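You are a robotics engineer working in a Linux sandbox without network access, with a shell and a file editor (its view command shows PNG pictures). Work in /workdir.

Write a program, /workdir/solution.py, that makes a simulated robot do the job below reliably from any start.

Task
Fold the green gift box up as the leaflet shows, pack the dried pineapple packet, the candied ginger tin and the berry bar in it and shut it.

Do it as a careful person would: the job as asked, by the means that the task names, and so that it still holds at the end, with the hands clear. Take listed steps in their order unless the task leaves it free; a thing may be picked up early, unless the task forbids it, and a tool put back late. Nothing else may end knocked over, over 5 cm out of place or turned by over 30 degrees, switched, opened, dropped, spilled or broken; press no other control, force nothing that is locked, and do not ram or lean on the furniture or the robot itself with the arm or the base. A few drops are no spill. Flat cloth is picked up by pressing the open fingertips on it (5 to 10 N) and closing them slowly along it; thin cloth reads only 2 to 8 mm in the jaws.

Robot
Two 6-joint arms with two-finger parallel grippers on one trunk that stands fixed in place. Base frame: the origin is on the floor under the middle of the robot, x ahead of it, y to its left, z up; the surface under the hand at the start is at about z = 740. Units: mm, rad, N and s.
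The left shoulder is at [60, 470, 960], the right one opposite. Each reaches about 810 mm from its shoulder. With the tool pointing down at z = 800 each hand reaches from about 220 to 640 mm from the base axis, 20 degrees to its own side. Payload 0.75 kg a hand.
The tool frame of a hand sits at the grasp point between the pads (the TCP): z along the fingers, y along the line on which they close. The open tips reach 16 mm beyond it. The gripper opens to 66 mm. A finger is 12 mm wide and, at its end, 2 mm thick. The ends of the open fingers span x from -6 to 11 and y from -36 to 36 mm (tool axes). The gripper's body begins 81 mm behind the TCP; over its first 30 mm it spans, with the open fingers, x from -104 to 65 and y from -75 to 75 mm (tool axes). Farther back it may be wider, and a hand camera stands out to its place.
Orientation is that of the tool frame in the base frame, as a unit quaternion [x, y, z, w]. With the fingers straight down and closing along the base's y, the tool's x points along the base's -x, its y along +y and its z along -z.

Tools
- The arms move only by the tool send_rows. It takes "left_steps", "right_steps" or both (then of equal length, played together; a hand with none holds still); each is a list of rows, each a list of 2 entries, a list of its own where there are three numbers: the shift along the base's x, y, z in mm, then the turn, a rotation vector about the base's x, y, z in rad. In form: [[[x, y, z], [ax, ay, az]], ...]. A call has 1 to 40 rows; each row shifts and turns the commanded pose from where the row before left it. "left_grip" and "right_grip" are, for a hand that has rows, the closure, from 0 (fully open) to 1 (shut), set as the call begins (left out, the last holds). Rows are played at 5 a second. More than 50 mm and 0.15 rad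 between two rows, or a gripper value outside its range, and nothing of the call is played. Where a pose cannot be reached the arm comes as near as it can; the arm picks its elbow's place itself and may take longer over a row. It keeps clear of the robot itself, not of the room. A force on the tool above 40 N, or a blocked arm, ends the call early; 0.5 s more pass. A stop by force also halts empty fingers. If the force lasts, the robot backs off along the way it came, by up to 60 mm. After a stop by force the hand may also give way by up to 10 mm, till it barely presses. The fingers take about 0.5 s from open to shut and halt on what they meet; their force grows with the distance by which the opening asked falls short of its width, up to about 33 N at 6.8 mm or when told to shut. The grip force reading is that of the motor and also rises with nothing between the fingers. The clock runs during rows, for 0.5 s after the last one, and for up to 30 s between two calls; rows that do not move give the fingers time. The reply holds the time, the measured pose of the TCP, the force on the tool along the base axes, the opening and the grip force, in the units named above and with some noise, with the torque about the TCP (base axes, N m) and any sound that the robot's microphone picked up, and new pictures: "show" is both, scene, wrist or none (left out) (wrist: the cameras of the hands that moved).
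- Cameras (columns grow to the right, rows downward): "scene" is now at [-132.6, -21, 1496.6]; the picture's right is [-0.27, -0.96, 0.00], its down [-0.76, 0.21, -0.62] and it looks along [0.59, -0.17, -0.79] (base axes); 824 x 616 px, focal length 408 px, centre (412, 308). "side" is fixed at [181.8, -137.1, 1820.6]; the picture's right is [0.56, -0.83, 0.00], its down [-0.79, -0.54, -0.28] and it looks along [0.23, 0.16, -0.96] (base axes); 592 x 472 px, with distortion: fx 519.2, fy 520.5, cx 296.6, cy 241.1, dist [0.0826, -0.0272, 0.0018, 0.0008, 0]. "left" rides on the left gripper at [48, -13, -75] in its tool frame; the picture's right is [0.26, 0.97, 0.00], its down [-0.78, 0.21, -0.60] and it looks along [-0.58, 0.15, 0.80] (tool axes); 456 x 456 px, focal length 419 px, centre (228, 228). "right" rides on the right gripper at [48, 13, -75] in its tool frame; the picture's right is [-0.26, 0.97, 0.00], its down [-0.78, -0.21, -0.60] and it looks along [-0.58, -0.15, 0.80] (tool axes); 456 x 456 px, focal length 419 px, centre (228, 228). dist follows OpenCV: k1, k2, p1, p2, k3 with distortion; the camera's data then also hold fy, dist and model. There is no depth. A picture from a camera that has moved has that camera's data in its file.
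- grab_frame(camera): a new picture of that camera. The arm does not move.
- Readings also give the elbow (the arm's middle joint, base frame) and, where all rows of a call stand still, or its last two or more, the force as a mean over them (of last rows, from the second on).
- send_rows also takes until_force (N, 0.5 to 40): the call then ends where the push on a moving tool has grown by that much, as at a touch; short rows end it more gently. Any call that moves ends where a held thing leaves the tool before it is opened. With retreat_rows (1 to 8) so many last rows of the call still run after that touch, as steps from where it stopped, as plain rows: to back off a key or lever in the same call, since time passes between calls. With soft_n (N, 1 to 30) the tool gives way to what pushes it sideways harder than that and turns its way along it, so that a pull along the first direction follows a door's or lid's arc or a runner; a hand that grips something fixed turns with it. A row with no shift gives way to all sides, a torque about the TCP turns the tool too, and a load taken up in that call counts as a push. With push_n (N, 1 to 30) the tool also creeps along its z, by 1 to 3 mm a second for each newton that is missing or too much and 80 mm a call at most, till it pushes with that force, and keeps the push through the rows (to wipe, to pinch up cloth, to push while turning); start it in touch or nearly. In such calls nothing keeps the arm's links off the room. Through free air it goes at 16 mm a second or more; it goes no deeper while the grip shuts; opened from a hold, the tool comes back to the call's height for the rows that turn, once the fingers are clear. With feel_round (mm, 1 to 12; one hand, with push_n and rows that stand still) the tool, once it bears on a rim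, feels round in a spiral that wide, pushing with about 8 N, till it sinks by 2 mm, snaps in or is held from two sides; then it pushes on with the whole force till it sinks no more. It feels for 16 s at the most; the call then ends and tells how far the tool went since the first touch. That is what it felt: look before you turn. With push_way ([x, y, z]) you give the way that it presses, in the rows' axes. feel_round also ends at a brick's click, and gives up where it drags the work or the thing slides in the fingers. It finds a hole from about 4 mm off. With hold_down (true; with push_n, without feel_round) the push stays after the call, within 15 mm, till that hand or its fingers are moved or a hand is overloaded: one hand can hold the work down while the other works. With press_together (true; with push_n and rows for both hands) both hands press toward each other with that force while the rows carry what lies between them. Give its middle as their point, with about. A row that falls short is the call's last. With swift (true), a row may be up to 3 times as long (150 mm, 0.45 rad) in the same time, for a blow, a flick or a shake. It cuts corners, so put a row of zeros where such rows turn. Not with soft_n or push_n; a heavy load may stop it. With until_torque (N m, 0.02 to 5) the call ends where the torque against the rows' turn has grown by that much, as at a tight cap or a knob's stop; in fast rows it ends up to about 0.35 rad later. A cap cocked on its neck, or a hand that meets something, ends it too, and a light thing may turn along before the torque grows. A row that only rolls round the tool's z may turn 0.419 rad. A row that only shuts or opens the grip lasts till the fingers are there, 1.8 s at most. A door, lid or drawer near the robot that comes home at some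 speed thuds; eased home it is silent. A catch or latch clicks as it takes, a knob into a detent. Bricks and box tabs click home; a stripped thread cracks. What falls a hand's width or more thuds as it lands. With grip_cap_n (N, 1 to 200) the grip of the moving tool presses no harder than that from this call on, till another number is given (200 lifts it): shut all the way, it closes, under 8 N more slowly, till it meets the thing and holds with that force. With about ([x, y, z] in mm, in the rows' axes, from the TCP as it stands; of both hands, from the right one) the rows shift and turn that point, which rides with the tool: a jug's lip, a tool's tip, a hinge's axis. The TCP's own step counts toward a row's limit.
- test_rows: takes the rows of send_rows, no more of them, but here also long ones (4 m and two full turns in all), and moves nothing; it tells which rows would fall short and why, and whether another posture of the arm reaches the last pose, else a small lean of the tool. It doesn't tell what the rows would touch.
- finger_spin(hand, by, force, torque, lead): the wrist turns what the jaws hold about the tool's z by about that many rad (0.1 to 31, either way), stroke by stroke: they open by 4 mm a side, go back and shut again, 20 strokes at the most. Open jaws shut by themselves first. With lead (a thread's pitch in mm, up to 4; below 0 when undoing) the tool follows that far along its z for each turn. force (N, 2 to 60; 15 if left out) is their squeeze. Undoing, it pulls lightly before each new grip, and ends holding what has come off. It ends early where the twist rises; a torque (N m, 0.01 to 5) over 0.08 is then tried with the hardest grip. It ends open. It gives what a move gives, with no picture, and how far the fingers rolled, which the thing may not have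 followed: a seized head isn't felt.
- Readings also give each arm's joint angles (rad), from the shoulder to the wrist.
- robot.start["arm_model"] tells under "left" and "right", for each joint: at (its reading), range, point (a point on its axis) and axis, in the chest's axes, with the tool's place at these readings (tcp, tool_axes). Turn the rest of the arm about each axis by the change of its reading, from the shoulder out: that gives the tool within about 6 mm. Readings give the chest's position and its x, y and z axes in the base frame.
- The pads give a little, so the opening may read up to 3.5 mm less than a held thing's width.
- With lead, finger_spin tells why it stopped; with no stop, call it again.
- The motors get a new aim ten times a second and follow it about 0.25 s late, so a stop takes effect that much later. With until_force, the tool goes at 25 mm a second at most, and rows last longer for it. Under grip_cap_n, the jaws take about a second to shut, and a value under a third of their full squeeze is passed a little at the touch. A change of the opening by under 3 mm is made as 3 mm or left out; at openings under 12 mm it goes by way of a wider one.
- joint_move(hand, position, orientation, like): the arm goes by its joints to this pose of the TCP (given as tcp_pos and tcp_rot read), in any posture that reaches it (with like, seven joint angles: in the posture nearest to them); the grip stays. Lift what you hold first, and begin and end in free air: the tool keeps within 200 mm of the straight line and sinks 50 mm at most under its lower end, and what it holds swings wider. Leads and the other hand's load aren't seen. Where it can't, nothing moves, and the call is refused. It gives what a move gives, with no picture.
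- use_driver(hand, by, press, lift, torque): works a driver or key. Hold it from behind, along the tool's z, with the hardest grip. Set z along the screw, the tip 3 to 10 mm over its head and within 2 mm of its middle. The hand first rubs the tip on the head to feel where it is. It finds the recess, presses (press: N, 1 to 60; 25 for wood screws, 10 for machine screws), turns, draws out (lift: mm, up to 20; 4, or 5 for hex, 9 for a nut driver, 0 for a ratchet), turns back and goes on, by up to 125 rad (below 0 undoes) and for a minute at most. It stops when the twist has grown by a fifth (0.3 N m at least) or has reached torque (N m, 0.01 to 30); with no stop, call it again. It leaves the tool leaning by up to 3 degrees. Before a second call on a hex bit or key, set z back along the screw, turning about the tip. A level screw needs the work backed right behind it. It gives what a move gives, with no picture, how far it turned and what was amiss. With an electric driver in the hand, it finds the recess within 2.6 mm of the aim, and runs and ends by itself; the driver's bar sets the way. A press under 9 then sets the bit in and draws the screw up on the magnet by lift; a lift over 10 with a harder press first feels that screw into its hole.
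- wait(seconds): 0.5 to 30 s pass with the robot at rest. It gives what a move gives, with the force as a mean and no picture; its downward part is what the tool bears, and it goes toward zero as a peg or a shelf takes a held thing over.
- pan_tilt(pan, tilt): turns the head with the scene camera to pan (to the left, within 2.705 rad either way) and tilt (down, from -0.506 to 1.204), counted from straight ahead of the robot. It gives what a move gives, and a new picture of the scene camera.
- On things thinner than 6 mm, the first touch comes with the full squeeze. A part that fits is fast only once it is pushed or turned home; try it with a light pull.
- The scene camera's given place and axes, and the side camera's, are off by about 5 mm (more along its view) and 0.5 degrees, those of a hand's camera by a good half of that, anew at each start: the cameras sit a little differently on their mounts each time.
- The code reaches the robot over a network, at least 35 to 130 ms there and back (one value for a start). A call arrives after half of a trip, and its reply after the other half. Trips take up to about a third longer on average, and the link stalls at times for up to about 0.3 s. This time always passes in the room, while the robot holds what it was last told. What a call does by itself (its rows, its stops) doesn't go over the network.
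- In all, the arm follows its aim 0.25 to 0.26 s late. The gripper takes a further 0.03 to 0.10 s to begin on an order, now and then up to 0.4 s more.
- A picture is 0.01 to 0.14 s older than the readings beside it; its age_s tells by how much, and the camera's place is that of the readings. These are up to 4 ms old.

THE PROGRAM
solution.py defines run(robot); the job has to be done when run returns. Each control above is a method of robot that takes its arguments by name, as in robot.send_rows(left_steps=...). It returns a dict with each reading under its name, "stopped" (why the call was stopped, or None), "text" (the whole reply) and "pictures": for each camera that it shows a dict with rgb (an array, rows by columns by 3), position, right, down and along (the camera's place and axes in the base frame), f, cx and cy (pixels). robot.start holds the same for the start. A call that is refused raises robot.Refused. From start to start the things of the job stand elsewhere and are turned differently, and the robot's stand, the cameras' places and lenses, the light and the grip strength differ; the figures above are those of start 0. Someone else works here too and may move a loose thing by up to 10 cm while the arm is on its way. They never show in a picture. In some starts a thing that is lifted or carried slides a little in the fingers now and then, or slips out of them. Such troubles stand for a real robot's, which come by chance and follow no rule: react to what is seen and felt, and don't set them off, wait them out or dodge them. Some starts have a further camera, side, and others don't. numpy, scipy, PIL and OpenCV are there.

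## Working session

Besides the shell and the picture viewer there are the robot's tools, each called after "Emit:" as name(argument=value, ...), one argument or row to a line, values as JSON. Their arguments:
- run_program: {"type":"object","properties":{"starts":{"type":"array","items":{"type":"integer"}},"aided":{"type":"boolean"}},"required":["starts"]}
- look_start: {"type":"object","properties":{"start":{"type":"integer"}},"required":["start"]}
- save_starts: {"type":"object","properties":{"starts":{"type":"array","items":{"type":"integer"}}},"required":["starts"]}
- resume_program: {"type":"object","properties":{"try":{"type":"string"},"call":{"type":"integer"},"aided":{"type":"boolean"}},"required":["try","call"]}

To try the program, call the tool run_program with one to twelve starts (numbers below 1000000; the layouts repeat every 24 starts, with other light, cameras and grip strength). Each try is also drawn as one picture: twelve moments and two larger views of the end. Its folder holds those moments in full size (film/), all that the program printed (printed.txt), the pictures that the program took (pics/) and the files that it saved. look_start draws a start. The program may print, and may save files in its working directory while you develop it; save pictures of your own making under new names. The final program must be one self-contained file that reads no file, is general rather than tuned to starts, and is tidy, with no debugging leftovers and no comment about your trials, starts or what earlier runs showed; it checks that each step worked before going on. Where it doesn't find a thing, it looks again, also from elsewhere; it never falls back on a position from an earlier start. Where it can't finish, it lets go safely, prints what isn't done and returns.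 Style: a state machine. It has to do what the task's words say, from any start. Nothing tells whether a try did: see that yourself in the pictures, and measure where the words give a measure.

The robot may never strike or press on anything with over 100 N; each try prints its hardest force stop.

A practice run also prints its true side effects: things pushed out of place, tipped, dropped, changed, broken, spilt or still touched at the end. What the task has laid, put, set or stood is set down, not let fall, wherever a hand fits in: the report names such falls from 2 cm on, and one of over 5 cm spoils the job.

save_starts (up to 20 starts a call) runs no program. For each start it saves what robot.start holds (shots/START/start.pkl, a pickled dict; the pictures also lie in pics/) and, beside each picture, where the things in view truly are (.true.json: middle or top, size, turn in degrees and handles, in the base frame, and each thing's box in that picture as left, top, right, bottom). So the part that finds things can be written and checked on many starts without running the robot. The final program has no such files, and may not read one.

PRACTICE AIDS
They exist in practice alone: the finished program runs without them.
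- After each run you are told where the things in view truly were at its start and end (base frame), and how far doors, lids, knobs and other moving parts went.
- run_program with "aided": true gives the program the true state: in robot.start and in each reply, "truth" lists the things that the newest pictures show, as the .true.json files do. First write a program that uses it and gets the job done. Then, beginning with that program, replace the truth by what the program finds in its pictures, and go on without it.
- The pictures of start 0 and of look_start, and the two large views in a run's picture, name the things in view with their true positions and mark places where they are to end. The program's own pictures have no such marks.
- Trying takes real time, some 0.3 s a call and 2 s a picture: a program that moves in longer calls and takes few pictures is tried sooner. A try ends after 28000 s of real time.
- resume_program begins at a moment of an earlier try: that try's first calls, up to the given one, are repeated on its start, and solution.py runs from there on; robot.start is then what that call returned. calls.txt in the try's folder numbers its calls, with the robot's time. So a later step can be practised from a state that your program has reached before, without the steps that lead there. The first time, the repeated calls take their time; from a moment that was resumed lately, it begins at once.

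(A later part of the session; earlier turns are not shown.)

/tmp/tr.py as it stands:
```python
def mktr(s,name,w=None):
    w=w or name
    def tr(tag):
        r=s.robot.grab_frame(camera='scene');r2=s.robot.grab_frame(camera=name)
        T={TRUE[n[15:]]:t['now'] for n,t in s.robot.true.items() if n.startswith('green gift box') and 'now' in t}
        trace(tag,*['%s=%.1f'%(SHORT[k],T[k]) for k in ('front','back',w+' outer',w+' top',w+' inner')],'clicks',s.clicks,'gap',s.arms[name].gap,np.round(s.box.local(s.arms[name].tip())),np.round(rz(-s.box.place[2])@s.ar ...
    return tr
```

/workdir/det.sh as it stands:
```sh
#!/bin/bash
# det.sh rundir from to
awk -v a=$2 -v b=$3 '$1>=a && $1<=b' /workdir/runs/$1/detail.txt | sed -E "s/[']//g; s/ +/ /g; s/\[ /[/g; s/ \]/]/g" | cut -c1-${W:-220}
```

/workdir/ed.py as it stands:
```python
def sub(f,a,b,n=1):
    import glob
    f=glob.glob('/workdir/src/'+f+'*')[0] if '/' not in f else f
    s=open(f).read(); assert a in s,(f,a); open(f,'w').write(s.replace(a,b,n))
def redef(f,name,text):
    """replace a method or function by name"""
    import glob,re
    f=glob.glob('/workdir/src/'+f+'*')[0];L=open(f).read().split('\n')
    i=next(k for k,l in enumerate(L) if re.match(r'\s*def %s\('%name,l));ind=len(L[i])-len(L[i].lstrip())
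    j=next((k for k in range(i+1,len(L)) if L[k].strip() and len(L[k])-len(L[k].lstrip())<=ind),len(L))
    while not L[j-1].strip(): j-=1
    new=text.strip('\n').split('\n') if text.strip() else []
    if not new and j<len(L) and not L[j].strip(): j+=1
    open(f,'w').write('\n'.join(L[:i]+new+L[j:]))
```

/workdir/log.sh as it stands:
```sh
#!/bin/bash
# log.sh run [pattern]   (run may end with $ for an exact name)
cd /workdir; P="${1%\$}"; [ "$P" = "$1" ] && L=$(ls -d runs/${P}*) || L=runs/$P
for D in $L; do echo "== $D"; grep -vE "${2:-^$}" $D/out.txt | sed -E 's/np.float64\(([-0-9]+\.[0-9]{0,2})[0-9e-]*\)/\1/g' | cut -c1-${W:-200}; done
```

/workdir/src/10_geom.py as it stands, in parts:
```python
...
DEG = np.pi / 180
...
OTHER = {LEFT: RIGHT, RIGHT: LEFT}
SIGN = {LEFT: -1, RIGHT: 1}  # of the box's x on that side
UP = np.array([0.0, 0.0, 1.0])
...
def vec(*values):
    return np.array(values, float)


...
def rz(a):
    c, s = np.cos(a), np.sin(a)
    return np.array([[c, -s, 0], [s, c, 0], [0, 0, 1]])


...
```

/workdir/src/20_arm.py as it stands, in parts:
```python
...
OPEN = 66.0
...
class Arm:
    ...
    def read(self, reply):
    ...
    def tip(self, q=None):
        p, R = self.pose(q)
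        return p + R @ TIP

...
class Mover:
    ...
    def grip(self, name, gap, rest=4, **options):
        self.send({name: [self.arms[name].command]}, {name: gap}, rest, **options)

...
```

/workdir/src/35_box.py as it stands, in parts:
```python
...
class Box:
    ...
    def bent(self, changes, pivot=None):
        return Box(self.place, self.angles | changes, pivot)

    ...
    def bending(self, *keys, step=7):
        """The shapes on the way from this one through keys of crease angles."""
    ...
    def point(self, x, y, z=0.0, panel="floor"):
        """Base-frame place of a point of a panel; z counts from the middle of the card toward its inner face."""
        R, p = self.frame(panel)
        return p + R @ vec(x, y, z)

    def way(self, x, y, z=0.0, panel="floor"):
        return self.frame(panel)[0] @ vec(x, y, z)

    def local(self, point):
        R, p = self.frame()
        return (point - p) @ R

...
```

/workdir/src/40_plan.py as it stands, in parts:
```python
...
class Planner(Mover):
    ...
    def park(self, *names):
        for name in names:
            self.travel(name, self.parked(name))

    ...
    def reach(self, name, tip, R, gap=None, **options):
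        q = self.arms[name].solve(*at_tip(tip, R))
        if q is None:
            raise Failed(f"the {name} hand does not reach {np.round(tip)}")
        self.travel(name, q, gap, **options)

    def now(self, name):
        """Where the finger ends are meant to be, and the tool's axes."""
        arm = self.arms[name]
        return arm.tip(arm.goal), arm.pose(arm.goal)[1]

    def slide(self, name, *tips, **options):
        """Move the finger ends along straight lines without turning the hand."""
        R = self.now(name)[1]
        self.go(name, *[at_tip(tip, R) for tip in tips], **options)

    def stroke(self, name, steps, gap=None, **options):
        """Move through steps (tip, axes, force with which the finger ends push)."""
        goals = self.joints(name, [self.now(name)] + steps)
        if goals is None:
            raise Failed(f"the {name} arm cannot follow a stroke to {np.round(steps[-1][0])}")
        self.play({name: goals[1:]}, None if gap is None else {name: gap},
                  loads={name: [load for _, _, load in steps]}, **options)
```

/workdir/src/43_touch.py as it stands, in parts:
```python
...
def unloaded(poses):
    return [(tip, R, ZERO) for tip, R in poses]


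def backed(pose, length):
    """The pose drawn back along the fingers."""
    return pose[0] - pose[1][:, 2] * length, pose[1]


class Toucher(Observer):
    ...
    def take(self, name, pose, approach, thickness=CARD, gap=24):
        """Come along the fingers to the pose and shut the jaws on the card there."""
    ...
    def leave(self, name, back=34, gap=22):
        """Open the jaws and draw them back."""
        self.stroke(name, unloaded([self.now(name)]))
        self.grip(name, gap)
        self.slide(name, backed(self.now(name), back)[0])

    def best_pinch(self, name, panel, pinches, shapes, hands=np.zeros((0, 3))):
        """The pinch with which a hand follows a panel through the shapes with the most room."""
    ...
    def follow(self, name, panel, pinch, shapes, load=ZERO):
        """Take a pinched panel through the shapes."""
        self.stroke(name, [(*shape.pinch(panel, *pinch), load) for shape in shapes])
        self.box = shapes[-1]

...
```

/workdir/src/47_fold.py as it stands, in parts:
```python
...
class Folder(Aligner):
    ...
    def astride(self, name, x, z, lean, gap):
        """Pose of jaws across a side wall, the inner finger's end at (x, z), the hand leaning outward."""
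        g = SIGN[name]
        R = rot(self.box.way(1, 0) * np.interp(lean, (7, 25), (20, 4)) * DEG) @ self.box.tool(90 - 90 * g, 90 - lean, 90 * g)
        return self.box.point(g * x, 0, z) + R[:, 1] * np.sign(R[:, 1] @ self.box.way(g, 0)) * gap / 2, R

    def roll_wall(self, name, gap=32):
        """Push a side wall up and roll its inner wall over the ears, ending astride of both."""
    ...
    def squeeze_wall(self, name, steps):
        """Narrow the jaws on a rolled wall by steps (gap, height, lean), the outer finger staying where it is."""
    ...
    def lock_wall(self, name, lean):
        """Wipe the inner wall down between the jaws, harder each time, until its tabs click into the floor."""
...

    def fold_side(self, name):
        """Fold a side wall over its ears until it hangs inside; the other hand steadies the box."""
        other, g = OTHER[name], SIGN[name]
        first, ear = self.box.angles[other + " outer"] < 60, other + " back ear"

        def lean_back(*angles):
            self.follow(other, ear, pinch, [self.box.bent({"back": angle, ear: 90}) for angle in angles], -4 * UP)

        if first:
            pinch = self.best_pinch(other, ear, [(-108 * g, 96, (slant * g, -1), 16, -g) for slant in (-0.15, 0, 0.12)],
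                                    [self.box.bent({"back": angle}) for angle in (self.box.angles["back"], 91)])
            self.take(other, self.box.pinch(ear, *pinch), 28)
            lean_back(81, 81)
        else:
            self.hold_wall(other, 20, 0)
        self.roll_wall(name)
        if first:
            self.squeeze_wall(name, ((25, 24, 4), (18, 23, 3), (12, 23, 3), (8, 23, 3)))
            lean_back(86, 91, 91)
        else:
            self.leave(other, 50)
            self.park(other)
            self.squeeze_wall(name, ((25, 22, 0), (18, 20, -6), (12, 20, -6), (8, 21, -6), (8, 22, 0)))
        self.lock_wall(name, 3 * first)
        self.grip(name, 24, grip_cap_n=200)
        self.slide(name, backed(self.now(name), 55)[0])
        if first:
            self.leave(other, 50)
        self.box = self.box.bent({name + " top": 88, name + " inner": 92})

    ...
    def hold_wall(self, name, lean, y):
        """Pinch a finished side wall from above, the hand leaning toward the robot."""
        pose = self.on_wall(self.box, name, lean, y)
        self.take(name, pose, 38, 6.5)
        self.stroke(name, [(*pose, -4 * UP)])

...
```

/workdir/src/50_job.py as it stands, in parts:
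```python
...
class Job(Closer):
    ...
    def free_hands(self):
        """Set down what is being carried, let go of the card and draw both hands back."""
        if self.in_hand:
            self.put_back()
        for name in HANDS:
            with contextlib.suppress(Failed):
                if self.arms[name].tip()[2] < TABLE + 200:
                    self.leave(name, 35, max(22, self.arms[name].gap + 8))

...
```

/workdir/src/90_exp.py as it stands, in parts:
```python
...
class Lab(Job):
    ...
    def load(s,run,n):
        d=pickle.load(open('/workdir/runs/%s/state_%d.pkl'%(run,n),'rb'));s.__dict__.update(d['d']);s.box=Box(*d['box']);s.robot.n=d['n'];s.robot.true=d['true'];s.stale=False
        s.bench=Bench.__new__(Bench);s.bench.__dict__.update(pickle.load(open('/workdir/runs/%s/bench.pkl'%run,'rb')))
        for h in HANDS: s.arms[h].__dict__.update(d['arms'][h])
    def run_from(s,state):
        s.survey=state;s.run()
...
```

```bash
cd /workdir && ./log.sh 081
```

```text
== runs/081_start0
STEP fold_side right call 353
  pinch left left back ear (32.21, (-108, 96, (0.12, -1), 16, -1))
  take left 0.8
start F=87.5 B=91.1 rO=89.8 rT=65.6 rI=111.9 clicks 0 gap 7.7 [85. -3. 19.] [-4.  1. -2.]
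up F=87.5 B=91.7 rO=89.6 rT=59.0 rI=112.0 clicks 0 gap 10.4 [86. -2. 35.] [ 0.  1. -4.]
squeezed F=87.5 B=91.7 rO=90.3 rT=58.5 rI=121.2 clicks 0 gap 6.0 [84. -2. 36.] [-2.  1. -4.]
z40 F=87.5 B=91.7 rO=90.3 rT=58.4 rI=121.3 clicks 0 gap 5.7 [87. -6. 31.] [-1. -0.  0.]
z39 F=87.5 B=91.0 rO=90.3 rT=58.4 rI=121.3 clicks 0 gap 5.6 [89. -9. 27.] [-3.  2.  5.]
z36 F=87.5 B=91.0 rO=90.3 rT=58.8 rI=120.9 clicks 0 gap 5.6 [89. -8. 27.] [-1.  0. 14.]
z33 F=87.5 B=91.0 rO=90.3 rT=59.6 rI=120.2 clicks 0 gap 5.7 [89. -8. 25.] [ 2. -2. 16.]
z30 F=87.5 B=91.0 rO=90.2 rT=60.6 rI=119.2 clicks 0 gap 5.7 [89. -7. 22.] [ 2. -2. 17.]
up F=87.5 B=91.7 rO=89.7 rT=55.3 rI=115.7 clicks 0 gap 9.8 [85. -2. 37.] [-1.  0. -4.]
squeezed F=87.5 B=91.7 rO=90.4 rT=56.6 rI=123.0 clicks 0 gap 5.7 [85. -2. 38.] [-0.  1.  0.]
z44 F=87.5 B=91.7 rO=90.4 rT=56.6 rI=123.0 clicks 0 gap 5.3 [ 92. -11.  29.] [-2.  1.  2.]
z43 F=87.5 B=90.7 rO=90.4 rT=56.5 rI=123.1 clicks 0 gap 5.3 [ 92. -12.  28.] [-3.  1. 14.]
z40 F=87.5 B=90.7 rO=90.4 rT=57.3 rI=122.4 clicks 0 gap 5.3 [ 92. -12.  27.] [ 1. -0. 20.]
z37 F=87.5 B=90.7 rO=90.3 rT=58.0 rI=121.7 clicks 0 gap 5.5 [ 92. -12.  27.] [ 3. -2. 23.]
z34 F=87.5 B=90.7 rO=90.3 rT=59.7 rI=120.1 clicks 0 gap 5.5 [ 92. -12.  25.] [ 4. -3. 25.]
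ABORT KeyboardInterrupt() 
END calls 418 real 42 cpu 1
```

```bash
cd /workdir && cat > /tmp/v1.py <<'E'
def v1(s,name,B=86):
    tr=mktr(s,name)
    other, g = OTHER[name], SIGN[name]
    ear = other + " back ear"
    def lean_back(*angles):
        s.follow(other, ear, pinch, [s.box.bent({"back": angle, ear: 90}) for angle in angles], -4 * UP)
    pinch = s.best_pinch(other, ear, [(-108 * g, 96, (slant * g, -1), 16, -g) for slant in (-0.15, 0, 0.12)],
                            [s.box.bent({"back": angle}) for angle in (s.box.angles["back"], 91)])
    s.take(other, s.box.pinch(ear, *pinch), 28)
    lean_back(81, B, B)
    s.roll_wall(name);tr('rolled')
    lean_back(90,90);tr('leaned')
    for st in ((25, 22, 3), (18, 20, 0), (12, 20, 0), (8, 21, 0), (8, 22, 3)):
        s.squeeze_wall(name,(st,));tr(str(st))
    s.lock_wall(name,3);tr('locked')
E
cat /tmp/tr.py /tmp/v1.py - <<'E' | ./mk.sh
def exp(s):
    s.load('079_start0',353);v1(s,RIGHT)
E
```

```text
(no output)
```

Emit:
resume_program(
  try="079_start0",
  call=353,
  aided=true,
)

```text
start 0: the program ran to its end; ended at 996 s after 40 calls; force stops 0; side effects: giftbox left back ear is still touched; giftbox right side is still touched; giftbox right inner is still touched; picture: runs/082_start0/film.png
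truly, at the start (base frame, mm): green gift box middle [401.0, -179.0, 741.0], turned 171.0 degrees; dried pineapple packet middle [274.0, 81.0, 753.0], turned 158.0 degrees; green gift box inside top [400.0, -183.0, 742.0], turned 171.0 degrees; candied ginger tin middle [413.0, 166.0, 753.0], turned -12.0 degrees; berry bar middle [552.0, 23.0, 750.0], turned 62.0 degrees; green gift box back wall middle [388.0, -254.0, 741.0], turned to -0.0 degrees (shut 90.0, open 0.0); green gift box lid middle [376.0, -328.0, 741.0], turned to -0.0 degrees (shut 90.0, open 0.0); green gift box left back ear middle [493.0, -269.0, 741.0], turned to 0.0 degrees (shut 90.0, open 0.0); green gift box left lid wing middle [471.0, -345.0, 741.0], turned to 0.0 degrees (shut 90.0, open 0.0); green gift box tuck flap middle [365.0, -398.0, 741.0], turned to -0.0 degrees (shut 90.0, open 0.0); green gift box left outer wall middle [510.0, -197.0, 741.0], turned to -0.0 degrees (shut 90.0, open 0.0); green gift box right lid wing middle [282.0, -314.0, 741.0], turned to 0.0 degrees (shut 90.0, open 0.0); green gift box right back ear middle [285.0, -235.0, 741.0], turned to 0.0 degrees (shut 90.0, open 0.0); green gift box left wall top middle [537.0, -201.0, 741.0], turned to -0.0 degrees (shut 90.0, open 0.0); chard marker middle [365.0, 275.0, 775.0], turned -90.0 degrees; green gift box left inner wall middle [564.0, -206.0, 741.0], turned to -0.0 degrees (shut 90.0, open 0.0)
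truly, at the end (base frame, mm): green gift box middle [380.0, -19.0, 743.0], turned -93.0 degrees; dried pineapple packet middle [274.0, 81.0, 753.0], turned 158.0 degrees; green gift box inside top [384.0, -20.0, 744.0], turned -93.0 degrees; candied ginger tin middle [264.0, 175.0, 753.0], turned 169.0 degrees; berry bar middle [487.0, 176.0, 750.0], turned 91.0 degrees; green gift box right outer wall middle [376.0, -106.0, 766.0], turned to 89.5 degrees (shut 90.0, open 0.0); green gift box right inner wall middle [376.0, -101.0, 767.0], turned to 90.7 degrees (shut 90.0, open 0.0); green gift box left back ear middle [413.0, 62.0, 768.0], turned to 90.8 degrees (shut 90.0, open 0.0); green gift box right wall top middle [376.0, -104.0, 791.0], turned to 89.8 degrees (shut 90.0, open 0.0); green gift box right front ear middle [346.0, -102.0, 765.0], turned to 89.4 degrees (shut 90.0, open 0.0); green gift box right back ear middle [405.0, -105.0, 765.0], turned to 89.4 degrees (shut 90.0, open 0.0); green gift box left outer wall middle [386.0, 92.0, 745.0], turned to 0.3 degrees (shut 90.0, open 0.0); green gift box left front ear middle [354.0, 66.0, 769.0], turned to 88.4 degrees (shut 90.0, open 0.0); green gift box left lid wing middle [487.0, 70.0, 803.0], turned to -1.0 degrees (shut 90.0, open 0.0); green gift box left wall top middle [387.0, 119.0, 746.0], turned to -0.4 degrees (shut 90.0, open 0.0); green gift box back wall middle [431.0, -22.0, 768.0], turned to 89.7 degrees (shut 90.0, open 0.0)
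truly, parts that move: green gift box back wall turns from 90 (shut) to 0 (open) degrees: -0 at the start, -0 to 89.8 on the way, 89.7 at the end; green gift box lid turns from 90 (shut) to 0 (open) degrees: -0 at the start, -80.2 to -0 on the way, -80.2 at the end; green gift box left back ear turns from 90 (shut) to 0 (open) degrees: 0 at the start, 0 to 92.8 on the way, 90.8 at the end; green gift box left lid wing turns from 90 (shut) to 0 (open) degrees: 0 at the start, -1 to 0 on the way, -1 at the end; green gift box tuck flap turns from 90 (shut) to 0 (open) degrees: -0 at the start, -0 to -0 on the way, 0 at the end; green gift box left outer wall turns from 90 (shut) to 0 (open) degrees: -0 at the start, -0 to 0.3 on the way, 0.3 at the end; green gift box right lid wing turns from 90 (shut) to 0 (open) degrees: 0 at the start, 0 to 0 on the way, 0 at the end; green gift box right back ear turns from 90 (shut) to 0 (open) degrees: 0 at the start, 0 to 90 on the way, 89.4 at the end
```

```bash
cd /workdir && ./log.sh 082
```

```text
== runs/082_start0
  pinch left left back ear (32.21, (-108, 96, (0.12, -1), 16, -1))
  take left 0.8
rolled F=87.6 B=86.2 rO=90.5 rT=103.1 rI=36.5 clicks 0 gap 32.1 [74. -3. 23.] [ 2. -1.  2.]
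leaned F=87.6 B=89.7 rO=90.5 rT=102.8 rI=36.5 clicks 0 gap 32.1 [74. -3. 23.] [ 2. -3.  2.]
(25, 22, 3) F=87.6 B=89.8 rO=90.5 rT=103.5 rI=46.6 clicks 0 gap 25.2 [75. -2. 19.] [ 1. -1.  1.]
(18, 20, 0) F=87.6 B=89.8 rO=90.5 rT=103.3 rI=56.5 clicks 0 gap 18.3 [78. -3. 19.] [ 2. -1.  2.]
(12, 20, 0) F=87.6 B=89.8 rO=89.0 rT=90.9 rI=75.5 clicks 0 gap 13.9 [81. -4. 19.] [-5.  2. -1.]
   TEXT 380 stopped in row 3 (right hand): the held thing left the tool; the commanded pose is now the measured one
(8, 21, 0) F=87.6 B=89.2 rO=89.5 rT=84.8 rI=94.4 clicks 0 gap 7.8 [85. -2. 18.] [ 4. -2.  2.]
(8, 22, 3) F=87.6 B=89.4 rO=89.5 rT=85.3 rI=93.9 clicks 0 gap 7.8 [84. -2. 18.] [-3.  2. -2.]
   TEXT 390 heard: click
locked F=87.6 B=89.7 rO=89.5 rT=89.8 rI=90.7 clicks 1 gap 5.7 [84. -2. 10.] [-2.  2. -1.]
END calls 393 real 27 cpu 1
```

```bash
cd /workdir && f(){ W=220 ./det.sh $1 $2 $3 | sed -E 's/ (l|r)(FE|BE|W)=-?[0-9]+//g; s/Lid=-?[0-9]+//; s/(sides|fold_side), //g' | cut -c1-150; echo; }; f 079_start0 401 420 | grep " r \["; f 079_start0 552 578
```

```text
405 [roll_wall, reach, travel] r [128.8 1.1 47.4] is [129.8 -0.2 47.] gap 44.0 F [0. 0. 1.] ~378,-26,741/-94/0 B=81 rO=51 rT=41 rI=68
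406 [roll_wall] r [67.6 0.6 50.1] is [67.9 -3.8 49.3] gap 44.1 F [2. -3. 1.] ~377,-24,743/-96/1 B=82 rO=90 rT=41 rI=68
407 [roll_wall] r [71. 0.5 49.2] is [76.2 -2.8 43.8] gap 32.2 F [-1. 0. 1.] ~378,-22,741/-96/0 B=81 rO=83 rT=41 rI=68
408 [roll_wall] r [71.9 0.7 26.9] is [67.5 1.3 36.2] gap 33.0 F [6. -4. 18.] ~380,-21,741/-96/0 B=82 rO=91 rT=18 rI=102
409 [squeeze_wall] r [74. 0.3 23.9] is [77. -2.5 20.5] gap 26.0 F [-1. -1. 0.] ~378,-24,741/-95/0 B=82 rO=88 rT=44 rI=107
412 [squeeze_wall] r [74. 0.3 23.9] is [76. -1. 21.1] gap 24.5 F [4. -1. 1.] ~379,-24,742/-95/1 B=82 rO=89 rT=46 rI=105
413 [squeeze_wall] r [77.5 0.2 23.3] is [78.3 0.2 20.9] gap 17.9 F [3. -1. 1.] ~380,-23,743/-95/1 B=82 rO=89 rT=50 rI=110
414 [squeeze_wall] r [80.5 0.1 23.5] is [82.5 -0.3 21.1] gap 12.0 F [-4. 2. -1.] ~380,-24,743/-94/1 B=82 rO=90 rT=54 rI=116
415 [squeeze_wall] r [82.5 0.1 23.6] is [84. -0.8 21.1] gap 6.7 F [-3. 2. -2.] ~380,-23,743/-95/1 B=82 rO=90 rT=56 rI=122
417 [lock_wall, grip] r [82.5 0.1 23.6] is [84.5 -1. 21.3] gap 5.7 F [-2. 1. 0.] ~380,-24,741/-95/0 B=92 rO=90 rT=56 rI=124
418 [lock_wall] r [83. 0.1 13.6] is [85.2 -2.2 9.2] gap 5.9 F [-2. 3. 14.] ~379,-25,741/-95/0 B=92 rO=90 rT=57 rI=122
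419 [lock_wall] r [85.2 -2.2 9.2] is [83.9 -1.2 9.3] gap 5.9 F [-0. 2. 0.] ~380,-24,741/-95/0 B=92 rO=90 rT=58 rI=122
420 [lock_wall, grip] r [85.2 -2.2 9.2] is [82.9 -1. 10.2] gap 13.2 F [-1. 1. -1.] ~379,-25,741/-94/0 B=92 rO=90 rT=53 rI=118
552 [take, settle] l [-83.5 34.7 34.7] is [-84.4 34.3 35.7] gap 23.8 F [3. 3. -2.] ~374,-21,741/-93/0 F=85 B=77 
553 [take, grip] l [-83.5 34.7 34.7] is [-84.2 35.1 36.7] gap 0.8 F [2. 1. 0.] ~375,-23,741/-93/0 F=85 B=77 
554 [lean_back, follow] l [-83. 32.4 33.5] is [-85.1 34.4 35.] gap 0.8 F [5. 6. 2.] ~377,-22,741/-92/0 F=85 B=81 
555 [roll_wall, reach, travel] r [127.9 1.1 47.8] is [131.7 3.6 48.4] gap 44.0 F [-0. 0. -0.] ~377,-22,741/-92/0 B=81 rO=52 rT=26 rI=76
556 [roll_wall] r [67.6 0.6 50.1] is [66.8 -1.6 49.9] gap 44.0 F [3. -1. 2.] ~376,-21,741/-93/0 B=81 rO=90 rT=26 rI=75
557 [roll_wall] r [71. 0.5 49.2] is [72.9 -1.1 44.5] gap 32.1 F [0. -1. 2.] ~377,-17,741/-94/0 B=81 rO=83 rT=27 rI=79
558 [roll_wall] r [71.9 0.7 26.9] is [65.3 1.8 39.1] gap 32.5 F [5. -4. 18.] ~378,-17,741/-94/0 B=84 rO=93 rT=16 rI=99
559 [squeeze_wall] r [74. 0.3 23.9] is [66.2 1.8 39.] gap 29.8 F [6. -5. 19.] ~378,-17,741/-94/0 B=84 rO=92 rT=3 rI=115
560 [squeeze_wall] r [77.5 0.2 23.3] is [77.7 1.4 24.] gap 17.6 F [-1. -1. 3.] ~377,-20,741/-93/0 B=84 rO=89 rT=37 rI=121
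563 [squeeze_wall] r [77.5 0.2 23.3] is [78.3 -0.6 22.7] gap 17.6 F [-2. 1. 2.] ~376,-20,741/-92/0 B=84 rO=89 rT=38 rI=122
564 [squeeze_wall] r [80.5 0.1 23.5] is [80.8 -2.1 20.7] gap 11.8 F [-3. 3. -2.] ~376,-20,741/-92/0 B=84 rO=90 rT=42 rI=127
565 [squeeze_wall] r [82.5 0.1 23.6] is [82.3 -3.1 20.8] gap 8.3 F [-4. 2. -0.] ~375,-21,742/-93/0 B=84 rO=90 rT=48 rI=127
566 [lean_back, follow] l [-83. 27. 29.9] is [-85.7 26.3 31.5] gap 0.8 F [-1. -1. 0.] ~375,-20,741/-93/0 B=92 rO=90 rT=50 rI=126
569 [_run_code, free_hands, leave] l [-85.7 26.3 31.5] is [-86.5 25.4 31.6] gap 0.8 F [3. 3. 1.] ~375,-20,741/-92/0 B=92 rO=90 rT=50 rI=126
570 [free_hands, leave, grip] l [-85.7 26.3 31.5] is [-86.5 25.4 31.7] gap 21.8 F [0. -1. 1.] ~375,-20,741/-92/0 B=92 rO=90 rT=50 rI=126
571 [free_hands, leave, slide] l [-85.8 22. 66.2] is [-88.9 21.4 62.9] gap 21.8 F [1. 0. -2.] ~375,-20,742/-92/0 F=84 rO=90 rT=50 rI=126
572 [_run_code, free_hands, leave] r [82.4 -3.1 20.9] is [81.9 -2.8 21.5] gap 8.0 F [-2. 1. -2.] ~375,-20,742/-92/0 F=84 rO=90 rT=50 rI=126
573 [free_hands, leave, grip] r [82.4 -3.1 20.9] is [82. -2.8 21.7] gap 22.1 F [-3. 2. -2.] ~374,-26,741/-91/0 F=84 rO=89 rT=38 rI=115
574 [free_hands, leave, slide] r [84.2 -14.9 53.8] is [85.1 -13.9 51.2] gap 22.1 F [-3. 2. -2.] ~358,-30,764/-94/21 F=84 rO=89 rT=37 rI=116
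575 [look, travel] l [-277. -82.2 258.4] is [-277.2 -83. 257.1] gap 21.8 F [0. 2. 1.] ~357,-30,765/-94/21 F=84 B=84  rO=89 rT=37 rI=116
576 [look, travel] r [281.2 -44.1 257.5] is [280.3 -44.7 257.5] gap 22.3 F [-2. 3. 0.] ~268,-273,927/-23/31 F=84 B=84  rO=88 rT=33 rI=115
577 [look, travel] l [-277. -82.2 258.4] is [-277.7 -83.5 256.7] gap 65.7 F [0. 1. -0.] ~267,-273,927/-23/31 F=84 B=84  rO=88 rT=33 rI=115
578 [look, travel] r [281.2 -44.1 257.5] is [280.6 -45.8 257.3] gap 65.9 F [-1. 2. 1.] ~285,-282,783/-22/25 F=84 B=75 lO=2 rI=76
```

```bash
cd /workdir && f(){ W=220 ./det.sh $1 $2 $3 | sed -E 's/ (l|r)(FE|BE|W|O|T|I)=-?[0-9]+//g; s/Lid=-?[0-9]+//; s/(sides|fold_side), //g' | cut -c1-150; echo; }; f 079_start18 498 520; grep -h "LOOK" runs/079_start18/out.txt | tail -7 | head -3 | sed -E 's/F=.*rI=[0-9]+//'; grep -h "left the tool" runs/07[6-9]*/out.txt | grep FAILED | cut -c40-200
```

```text
498 [pick, reach, travel] l [-181.1 -292.1 55.] is [-173.9 -297.8 101.9] gap 61.9 F [1. -2. 1.] ~396,9,741/-151/0
499 [pick, reach, travel] l [-181.1 -292.1 55.] is [-181. -290.6 55.7] gap 61.9 F [-0. 0. 2.] ~396,9,741/-151/0
500 [pack, pick, settle] l [-181.1 -292.1 55.] is [-180.7 -291.4 54.9] gap 61.9 F [-1. 1. 1.] ~396,9,741/-151/0
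502 [fill, pack, pick] l [-181.1 -292.1 15.] is [-181.4 -291.5 15.5] gap 61.9 F [-0. 1. 2.] ~396,9,741/-151/0 
503 [pack, pick, grip] l [-181.1 -292.1 15.] is [-181.2 -292.5 14.2] gap 43.2 F [0. 0. 6.] ~396,9,741/-151/0 
504 [fill, pack, pick] l [-181.1 -292.1 55.] is [-179.6 -294.2 52.1] gap 43.2 F [-0. 0. -4.] ~396,9,741/-151/0
505 [pack, reach, travel] l [47. 2. 84.5] is [-40.9 -44.4 91.1] gap 42.5 F [1. -6. 0.] ~396,9,741/-151/0 F=89 B=89
506 [pack, reach, travel] l [47. 2. 84.5] is [48.7 1.6 83.1] gap 42.5 F [-0. -6. -0.] ~396,9,741/-151/0 F=89 B=89 
508 [fill, pack, settle] l [47. 2. 84.5] is [48.4 1.7 85.8] gap 42.5 F [0. 0. -2.] ~396,9,741/-151/0 F=89 B=89 
509 [fill, pack, settle] l [47. 2. 84.5] is [46.6 2.6 83.4] gap 42.5 F [1. 8. -1.] ~396,9,741/-151/0 F=89 B=89 
510 [_run_code, fill, pack] l [47. 2. 44.5] is [46.1 3.3 45.3] gap 42.5 F [0. 1. 1.] ~396,9,741/-151/0 F=89 B=89 
511 [fill, pack, settle] l [47. 2. 44.5] is [46.6 2.1 43.4] gap 42.5 F [-1. 6. -2.] ~396,9,741/-151/0 F=89 B=89 
512 [_run_code, fill, pack] l [47. 2. 16.5] is [46.2 2.6 26.2] gap 28.1 F [1. -2. 0.] ~396,9,741/-151/0 F=89 B=89 
515 [put_back, let_go, grip] l [46.2 2.6 26.2] is [45.7 2.6 25.8] gap 51.8 F [-1. 0. 7.] ~402,-2,741/-150/0 F=89 B=89 
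516 [_run_code, free_hands, leave] l [46.2 2.6 26.2] is [45.7 2.6 25.8] gap 51.8 F [-0. -1. 8.] ~402,-2,741/-150/0 F=89 B=89 
517 [free_hands, leave, grip] l [46.2 2.6 26.2] is [45.6 3.1 25.7] gap 59.8 F [-0. 1. 6.] ~401,-2,741/-151/0 F=89 B=89 
518 [free_hands, leave, slide] l [46.3 2.4 61.2] is [45.6 2.7 62.4] gap 60.1 F [-0. 4. -1.] ~401,0,741/-152/0 F=89 B=89 
519 [fill, look, travel] l [-53.1 -269.6 264.1] is [-53.9 -268.7 263.2] gap 60.1 F [-2. 4. 2.] ~401,0,741/-152/0 F=89 
520 [fill, look, travel] r [226.1 221.6 259.6] is [225.6 222.4 260.9] gap 65.9 F [2. -1. -1.] ~401,0,741/-152/0 F=89 

LOOK [399.57   9.07] -151 
LOOK [404.57   0.07] -152  pin:[-42.  -4. 755.  28.   0.]
LOOK [404.57   0.07] -152  pin:[-42.  -4. 755.  28.   0.] gin:[ 43.  28. 755.  75.   0.]
w 5 (left hand): the held thing left the tool; the commanded pose is now the measured one ['pack', 'pick', 'stroke', 'play', 'play', 'send']
w 5 (left hand): the held thing left the tool; the commanded pose is now the measured one ['pack', 'pick', 'stroke', 'play', 'play', 'send']
w 10 (right hand): the held thing left the tool; the commanded pose is now the measured one ['crease_front', 'follow', 'stroke', 'play', 'play', 'send']
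w 3 (right hand): the held thing left the tool; the commanded pose is now the measured one ['fold_side', 'lean_back', 'follow', 'stroke', 'play', 'play', 'send']
w 4 (left hand): the held thing left the tool; the commanded pose is now the measured one ['pack', 'stroke', 'play', 'play', 'send']
```

```bash
cd /workdir && python3 - <<'E'
exec(open('/workdir/ed.py').read())
redef('47','roll_wall','''
    def roll_wall(self, name):
        """Push a side wall up and roll its inner wall over the ears, ending astride of both."""
        g, outer, top, inner = SIGN[name], name + " outer", name + " top", name + " inner"
        first, rolled = self.box.angles[outer], self.box.angles[top] + self.box.angles[inner] > 45
        gap = 44 if rolled else 32

        def behind(angle, off=0):
            """A flat wall is pushed by the inner finger at its far end; a rolled one by the outer finger, lower down."""
            if rolled:
                lean = np.interp(angle, (50, 90), (45, 25))
                x, z = vec(87.5 + off, 0) + rz(angle * DEG)[:2, 0] * 38 + gap * vec(-np.cos(lean * DEG), np.sin(lean * DEG))
                return self.astride(name, x, z, lean, gap)
            z = max(10, 104 * np.sin(angle * DEG) - np.interp(angle, (20, 90), (18, 27)))
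            return self.astride(name, 85.2 + 104 * np.cos(angle * DEG) + off, z, np.interp(angle, (20, 90), (32, 25)), 0)

        self.reach(name, *behind(first, 32 if rolled else 17), gap * rolled)
        self.stroke(name, unloaded([behind(first, 8)])
                    + [(*behind(angle), self.box.way(-1.5 * g, 0)) for angle in np.linspace(first, 90, 10)])
        if not rolled:
            steps = []
            for shape in self.box.bent({outer: 90, top: 0, inner: 0}).bending({top: 45, inner: 45}, step=8)[1:]:
                x, _, z = self.box.local(shape.point(g * 162, 0, -1, inner))
                steps.append((*self.astride(name, abs(x), z, 25, gap), 3 * shape.way(0, 0, 1, inner)))
            self.stroke(name, steps, gap)
        self.stroke(name, [(*self.astride(name, 91 - gap - 3 * t, 52 - 24 * t, 25 - 18 * t, gap), -3 * UP)
                           for t in np.linspace(0, 1, 6)])
        self.box = self.box.bent({outer: 90, top: 100, inner: 36})
''')
redef('47','squeeze_wall','''
    def squeeze_wall(self, name, lean):
        """Narrow the jaws on a rolled wall by steps, the outer finger staying where it is. The tabs snap along the floor."""
        for gap, z, own_lean in ((33, 24, 3), (25, 22, 0), (18, 20, lean), (12, 20, lean), (8, 21, lean), (8, 22, 0)):
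            for _ in range(3):
                with contextlib.suppress(Stopped):
                    self.stroke(name, [(*self.astride(name, 86.5 - gap, z, own_lean, gap), -2 * UP)], gap, rest=2)
                    break
''')
redef('47','lock_wall','''
    def lock_wall(self, name):
        """Wipe the inner wall down between the jaws, harder each time, until its tabs click into the floor."""
        for squeeze, push in ((12, 15), (17, 20), (22, 25)):
            if self.clicks:
                break
            self.grip(name, 13, grip_cap_n=200) if squeeze > 12 else None
            self.stroke(name, unloaded([self.astride(name, 74.5, z, 0, 13) for z in (18, 25)])) if squeeze > 12 else None
            self.grip(name, 0, rest=6, grip_cap_n=squeeze)
            self.stroke(name, [(*self.astride(name, 79.5, z, 0, 7), -push * share * UP)
                               for z, share in ((22, 0.4), (21, 0.85), (18, 1), (15, 1), (13, 1))], rest=3)
            self.stroke(name, unloaded([(self.arms[name].tip(), self.now(name)[1])]))
''')
E
grep -n "clicks" src/*.py
```

```text
src/20_arm.py:234:        self.clicks = 0
src/20_arm.py:238:        self.clicks += "click" in reply["text"]
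src/47_fold.py:198:            if self.clicks:
src/50_job.py:107:        clicks = self.clicks
src/50_job.py:117:        if self.clicks > clicks:
src/90_exp.py:87:        d={k:v for k,v in s.__dict__.items() if k in('goods','packed','gauge','locked','clicks','unsure')}
```

```bash
cd /workdir && python3 - <<'E'
exec(open('/workdir/ed.py').read())
redef('47','lock_wall','''
    def lock_wall(self, name, clicks):
        """Wipe the inner wall down between the jaws, harder each time, until its tabs add to the clicks heard so far."""
        for squeeze, push in ((12, 15), (17, 20), (22, 25)):
            self.grip(name, 0, rest=6, grip_cap_n=squeeze)
            self.stroke(name, [(*self.astride(name, 79.5, z, 0, 7), -push * share * UP)
                               for z, share in ((22, 0.4), (21, 0.85), (18, 1), (15, 1), (13, 1))], rest=3)
            self.stroke(name, unloaded([(self.arms[name].tip(), self.now(name)[1])]))
            if self.clicks > clicks:
                return
            self.grip(name, 13, grip_cap_n=200)
            self.stroke(name, unloaded([self.astride(name, 74.5, z, 0, 13) for z in (18, 25)]))
''')
redef('47','fold_side','''
    def fold_side(self, name):
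        """Fold a side wall over its ears until it hangs inside; the other hand steadies the box."""
        other, g, clicks = OTHER[name], SIGN[name], self.clicks
        first, ear = self.box.angles[other + " outer"] < 60, other + " back ear"

        def lean_back(*angles):
            self.follow(other, ear, pinch, [self.box.bent({"back": angle, ear: 90}) for angle in angles], -4 * UP)

        if first:
            pinch = self.best_pinch(other, ear, [(-108 * g, 96, (slant * g, -1), 16, -g) for slant in (-0.15, 0, 0.12)],
                                    [self.box.bent({"back": angle}) for angle in (self.box.angles["back"], 91)])
            self.take(other, self.box.pinch(ear, *pinch), 28)
            lean_back(81, 86, 86)
            self.roll_wall(name)
            lean_back(90.5, 90.5)
        else:
            self.hold_wall(other, 20, 0)
            self.roll_wall(name)
            self.leave(other, 50)
            self.park(other)
        self.squeeze_wall(name, 0 if first else -6)
        self.lock_wall(name, clicks)
        self.leave(name, 55, 24 if self.clicks > clicks else OPEN)
        if first:
            self.leave(other, 50)
        self.box = self.box.bent({name + " top": 88, name + " inner": 92})
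''')
sub('43','''        self.grip(name, gap)
        self.slide(name, backed(self.now(name), back)[0])''','''        self.grip(name, gap, grip_cap_n=200)
        self.slide(name, backed(self.now(name), back)[0])''')
sub('50','self.leave(name, 35, max(22, self.arms[name].gap + 8))','self.leave(name, 45, OPEN * (self.arms[name].gap > 0.35))')
E
cat /tmp/tr.py - <<'E' | ./mk.sh
def exp(s):
    s.load('079_start0',353);s.max_fails=3
    lock=s.lock_wall;k=[0]
    def flaky(name,c):
        k[0]+=1
        if k[0]%2==0: lock(name,c)
    sq=s.squeeze_wall
    def flakysq(name,lean):
        if k[0]%2: return sq(name,lean)
        for gap, z, l in ((33, 24, 3), (25, 22, 0), (18, 20, lean), (14, 20, lean)):
            with contextlib.suppress(Stopped): s.stroke(name, [(*s.astride(name, 86.5 - gap, z, l, gap), -2 * UP)], gap, rest=2)
    s.lock_wall=flaky;s.squeeze_wall=flakysq
    s.until=lambda s:len(s.locked)==2
    s.run_from(s.sides)
E
```

```text
(no output)
```

Emit:
resume_program(
  try="079_start0",
  call=353,
  aided=true,
)

```text
start 0: the program ran to its end; ended at 1239 s after 160 calls; force stops 0; side effects: none; picture: runs/083_start0/film.png
truly, at the start (base frame, mm): green gift box middle [401.0, -179.0, 741.0], turned 171.0 degrees; dried pineapple packet middle [274.0, 81.0, 753.0], turned 158.0 degrees; green gift box inside top [400.0, -183.0, 742.0], turned 171.0 degrees; candied ginger tin middle [413.0, 166.0, 753.0], turned -12.0 degrees; berry bar middle [552.0, 23.0, 750.0], turned 62.0 degrees; green gift box back wall middle [388.0, -254.0, 741.0], turned to -0.0 degrees (shut 90.0, open 0.0); green gift box lid middle [376.0, -328.0, 741.0], turned to -0.0 degrees (shut 90.0, open 0.0); green gift box left back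 ear middle [493.0, -269.0, 741.0], turned to 0.0 degrees (shut 90.0, open 0.0); green gift box left lid wing middle [471.0, -345.0, 741.0], turned to 0.0 degrees (shut 90.0, open 0.0); green gift box tuck flap middle [365.0, -398.0, 741.0], turned to -0.0 degrees (shut 90.0, open 0.0); green gift box left outer wall middle [510.0, -197.0, 741.0], turned to -0.0 degrees (shut 90.0, open 0.0); green gift box right lid wing middle [282.0, -314.0, 741.0], turned to 0.0 degrees (shut 90.0, open 0.0); green gift box right back ear middle [285.0, -235.0, 741.0], turned to 0.0 degrees (shut 90.0, open 0.0); green gift box left wall top middle [537.0, -201.0, 741.0], turned to -0.0 degrees (shut 90.0, open 0.0); chard marker middle [365.0, 275.0, 775.0], turned -90.0 degrees; green gift box left inner wall middle [564.0, -206.0, 741.0], turned to -0.0 degrees (shut 90.0, open 0.0)
truly, at the end (base frame, mm): green gift box middle [377.0, -19.0, 741.0], turned -91.0 degrees; dried pineapple packet middle [274.0, 81.0, 753.0], turned 158.0 degrees; green gift box inside top [381.0, -19.0, 742.0], turned -91.0 degrees; candied ginger tin middle [264.0, 175.0, 753.0], turned 169.0 degrees; berry bar middle [487.0, 176.0, 750.0], turned 91.0 degrees; chard marker middle [365.0, 275.0, 775.0], turned -90.0 degrees; kale marker middle [415.0, 275.0, 775.0], turned -90.0 degrees; level float middle [275.0, 315.0, 781.0], turned -90.0 degrees; filler cap middle [280.0, 240.0, 749.0], turned -90.0 degrees; basil marker middle [465.0, 275.0, 775.0], turned -90.0 degrees; lamp post middle [531.0, 248.0, 835.0], turned -90.0 degrees; lamp post middle [531.0, 302.0, 835.0], turned -90.0 degrees; green gift box right wall top middle [376.0, -103.0, 791.0], turned to 91.0 degrees (shut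 90.0, open 0.0); green gift box left wall top middle [379.0, 65.0, 791.0], turned to 88.6 degrees (shut 90.0, open 0.0); parts holder middle [450.0, 275.0, 758.0], turned -90.0 degrees; green gift box right front ear middle [347.0, -102.0, 764.0], turned to 89.4 degrees (shut 90.0, open 0.0)
truly, parts that move: green gift box back wall turns from 90 (shut) to 0 (open) degrees: -0 at the start, -0 to 90.7 on the way, 89 at the end; green gift box lid turns from 90 (shut) to 0 (open) degrees: -0 at the start, -83.5 to -0 on the way, -83.2 at the end; green gift box left back ear turns from 90 (shut) to 0 (open) degrees: 0 at the start, 0 to 93.3 on the way, 89.4 at the end; green gift box left lid wing turns from 90 (shut) to 0 (open) degrees: 0 at the start, -1 to 0 on the way, -0.9 at the end; green gift box tuck flap turns from 90 (shut) to 0 (open) degrees: -0 at the start, -0 to -0 on the way, 0 at the end; green gift box left outer wall turns from 90 (shut) to 0 (open) degrees: -0 at the start, -0 to 90.5 on the way, 89.4 at the end; green gift box right lid wing turns from 90 (shut) to 0 (open) degrees: 0 at the start, 0 to 55.5 on the way, 55.2 at the end; green gift box right back ear turns from 90 (shut) to 0 (open) degrees: 0 at the start, 0 to 90 on the way, 89.4 at the end
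```

```bash
cd /workdir && ./log.sh 083 'take|pinch' | sed -E 's/ (l|r)(FE|BE|W)=-?[0-9]+//g' | cut -c1-140
```

```text
== runs/083_start0
STEP fold_side right call 353
LOOK [383.45 -18.41] -94 F=88 B=77 Lid=-81 rO=51 rT=59 rI=32
holder [474. 280.   0.] true [[465.0, 275.0, 775.0]]
STEP fold_side right call 382
   TEXT 398 stopped in row 3 (right hand): the held thing left the tool; the commanded pose is now the measured one
   TEXT 400 heard: click
LOOK [386.45 -21.41] -94 F=88 B=90 Lid=-81 rO=89 rT=90 rI=89
STEP crease_side left call 418
LOOK [388.45 -25.41] -94 F=90 B=90 Lid=-81 lO=24 rO=90 rT=90 rI=89
STEP fold_side left call 433
   TEXT 452 stopped in row 3 (left hand): the held thing left the tool; the commanded pose is now the measured one
LOOK [390.45 -34.41] -91 F=90 B=90 Lid=-82 lO=51 lT=59 lI=46 rO=90 rT=90 rI=89
STEP shift_by_front call 463
LOOK [381.45 -11.41] -91 F=90 B=90 Lid=-82 lO=50 lT=59 lI=46 rO=90 rT=90 rI=89
STEP fold_side left call 477
   TEXT 497 stopped in row 3 (left hand): the held thing left the tool; the commanded pose is now the measured one
   TEXT 502 heard: click
LOOK [380.45 -14.41] -92 F=90 B=89 Lid=-83 lO=89 lT=89 lI=91 rO=90 rT=91 rI=88
ABORT KeyboardInterrupt() 
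END calls 513 real 143 cpu 4
```

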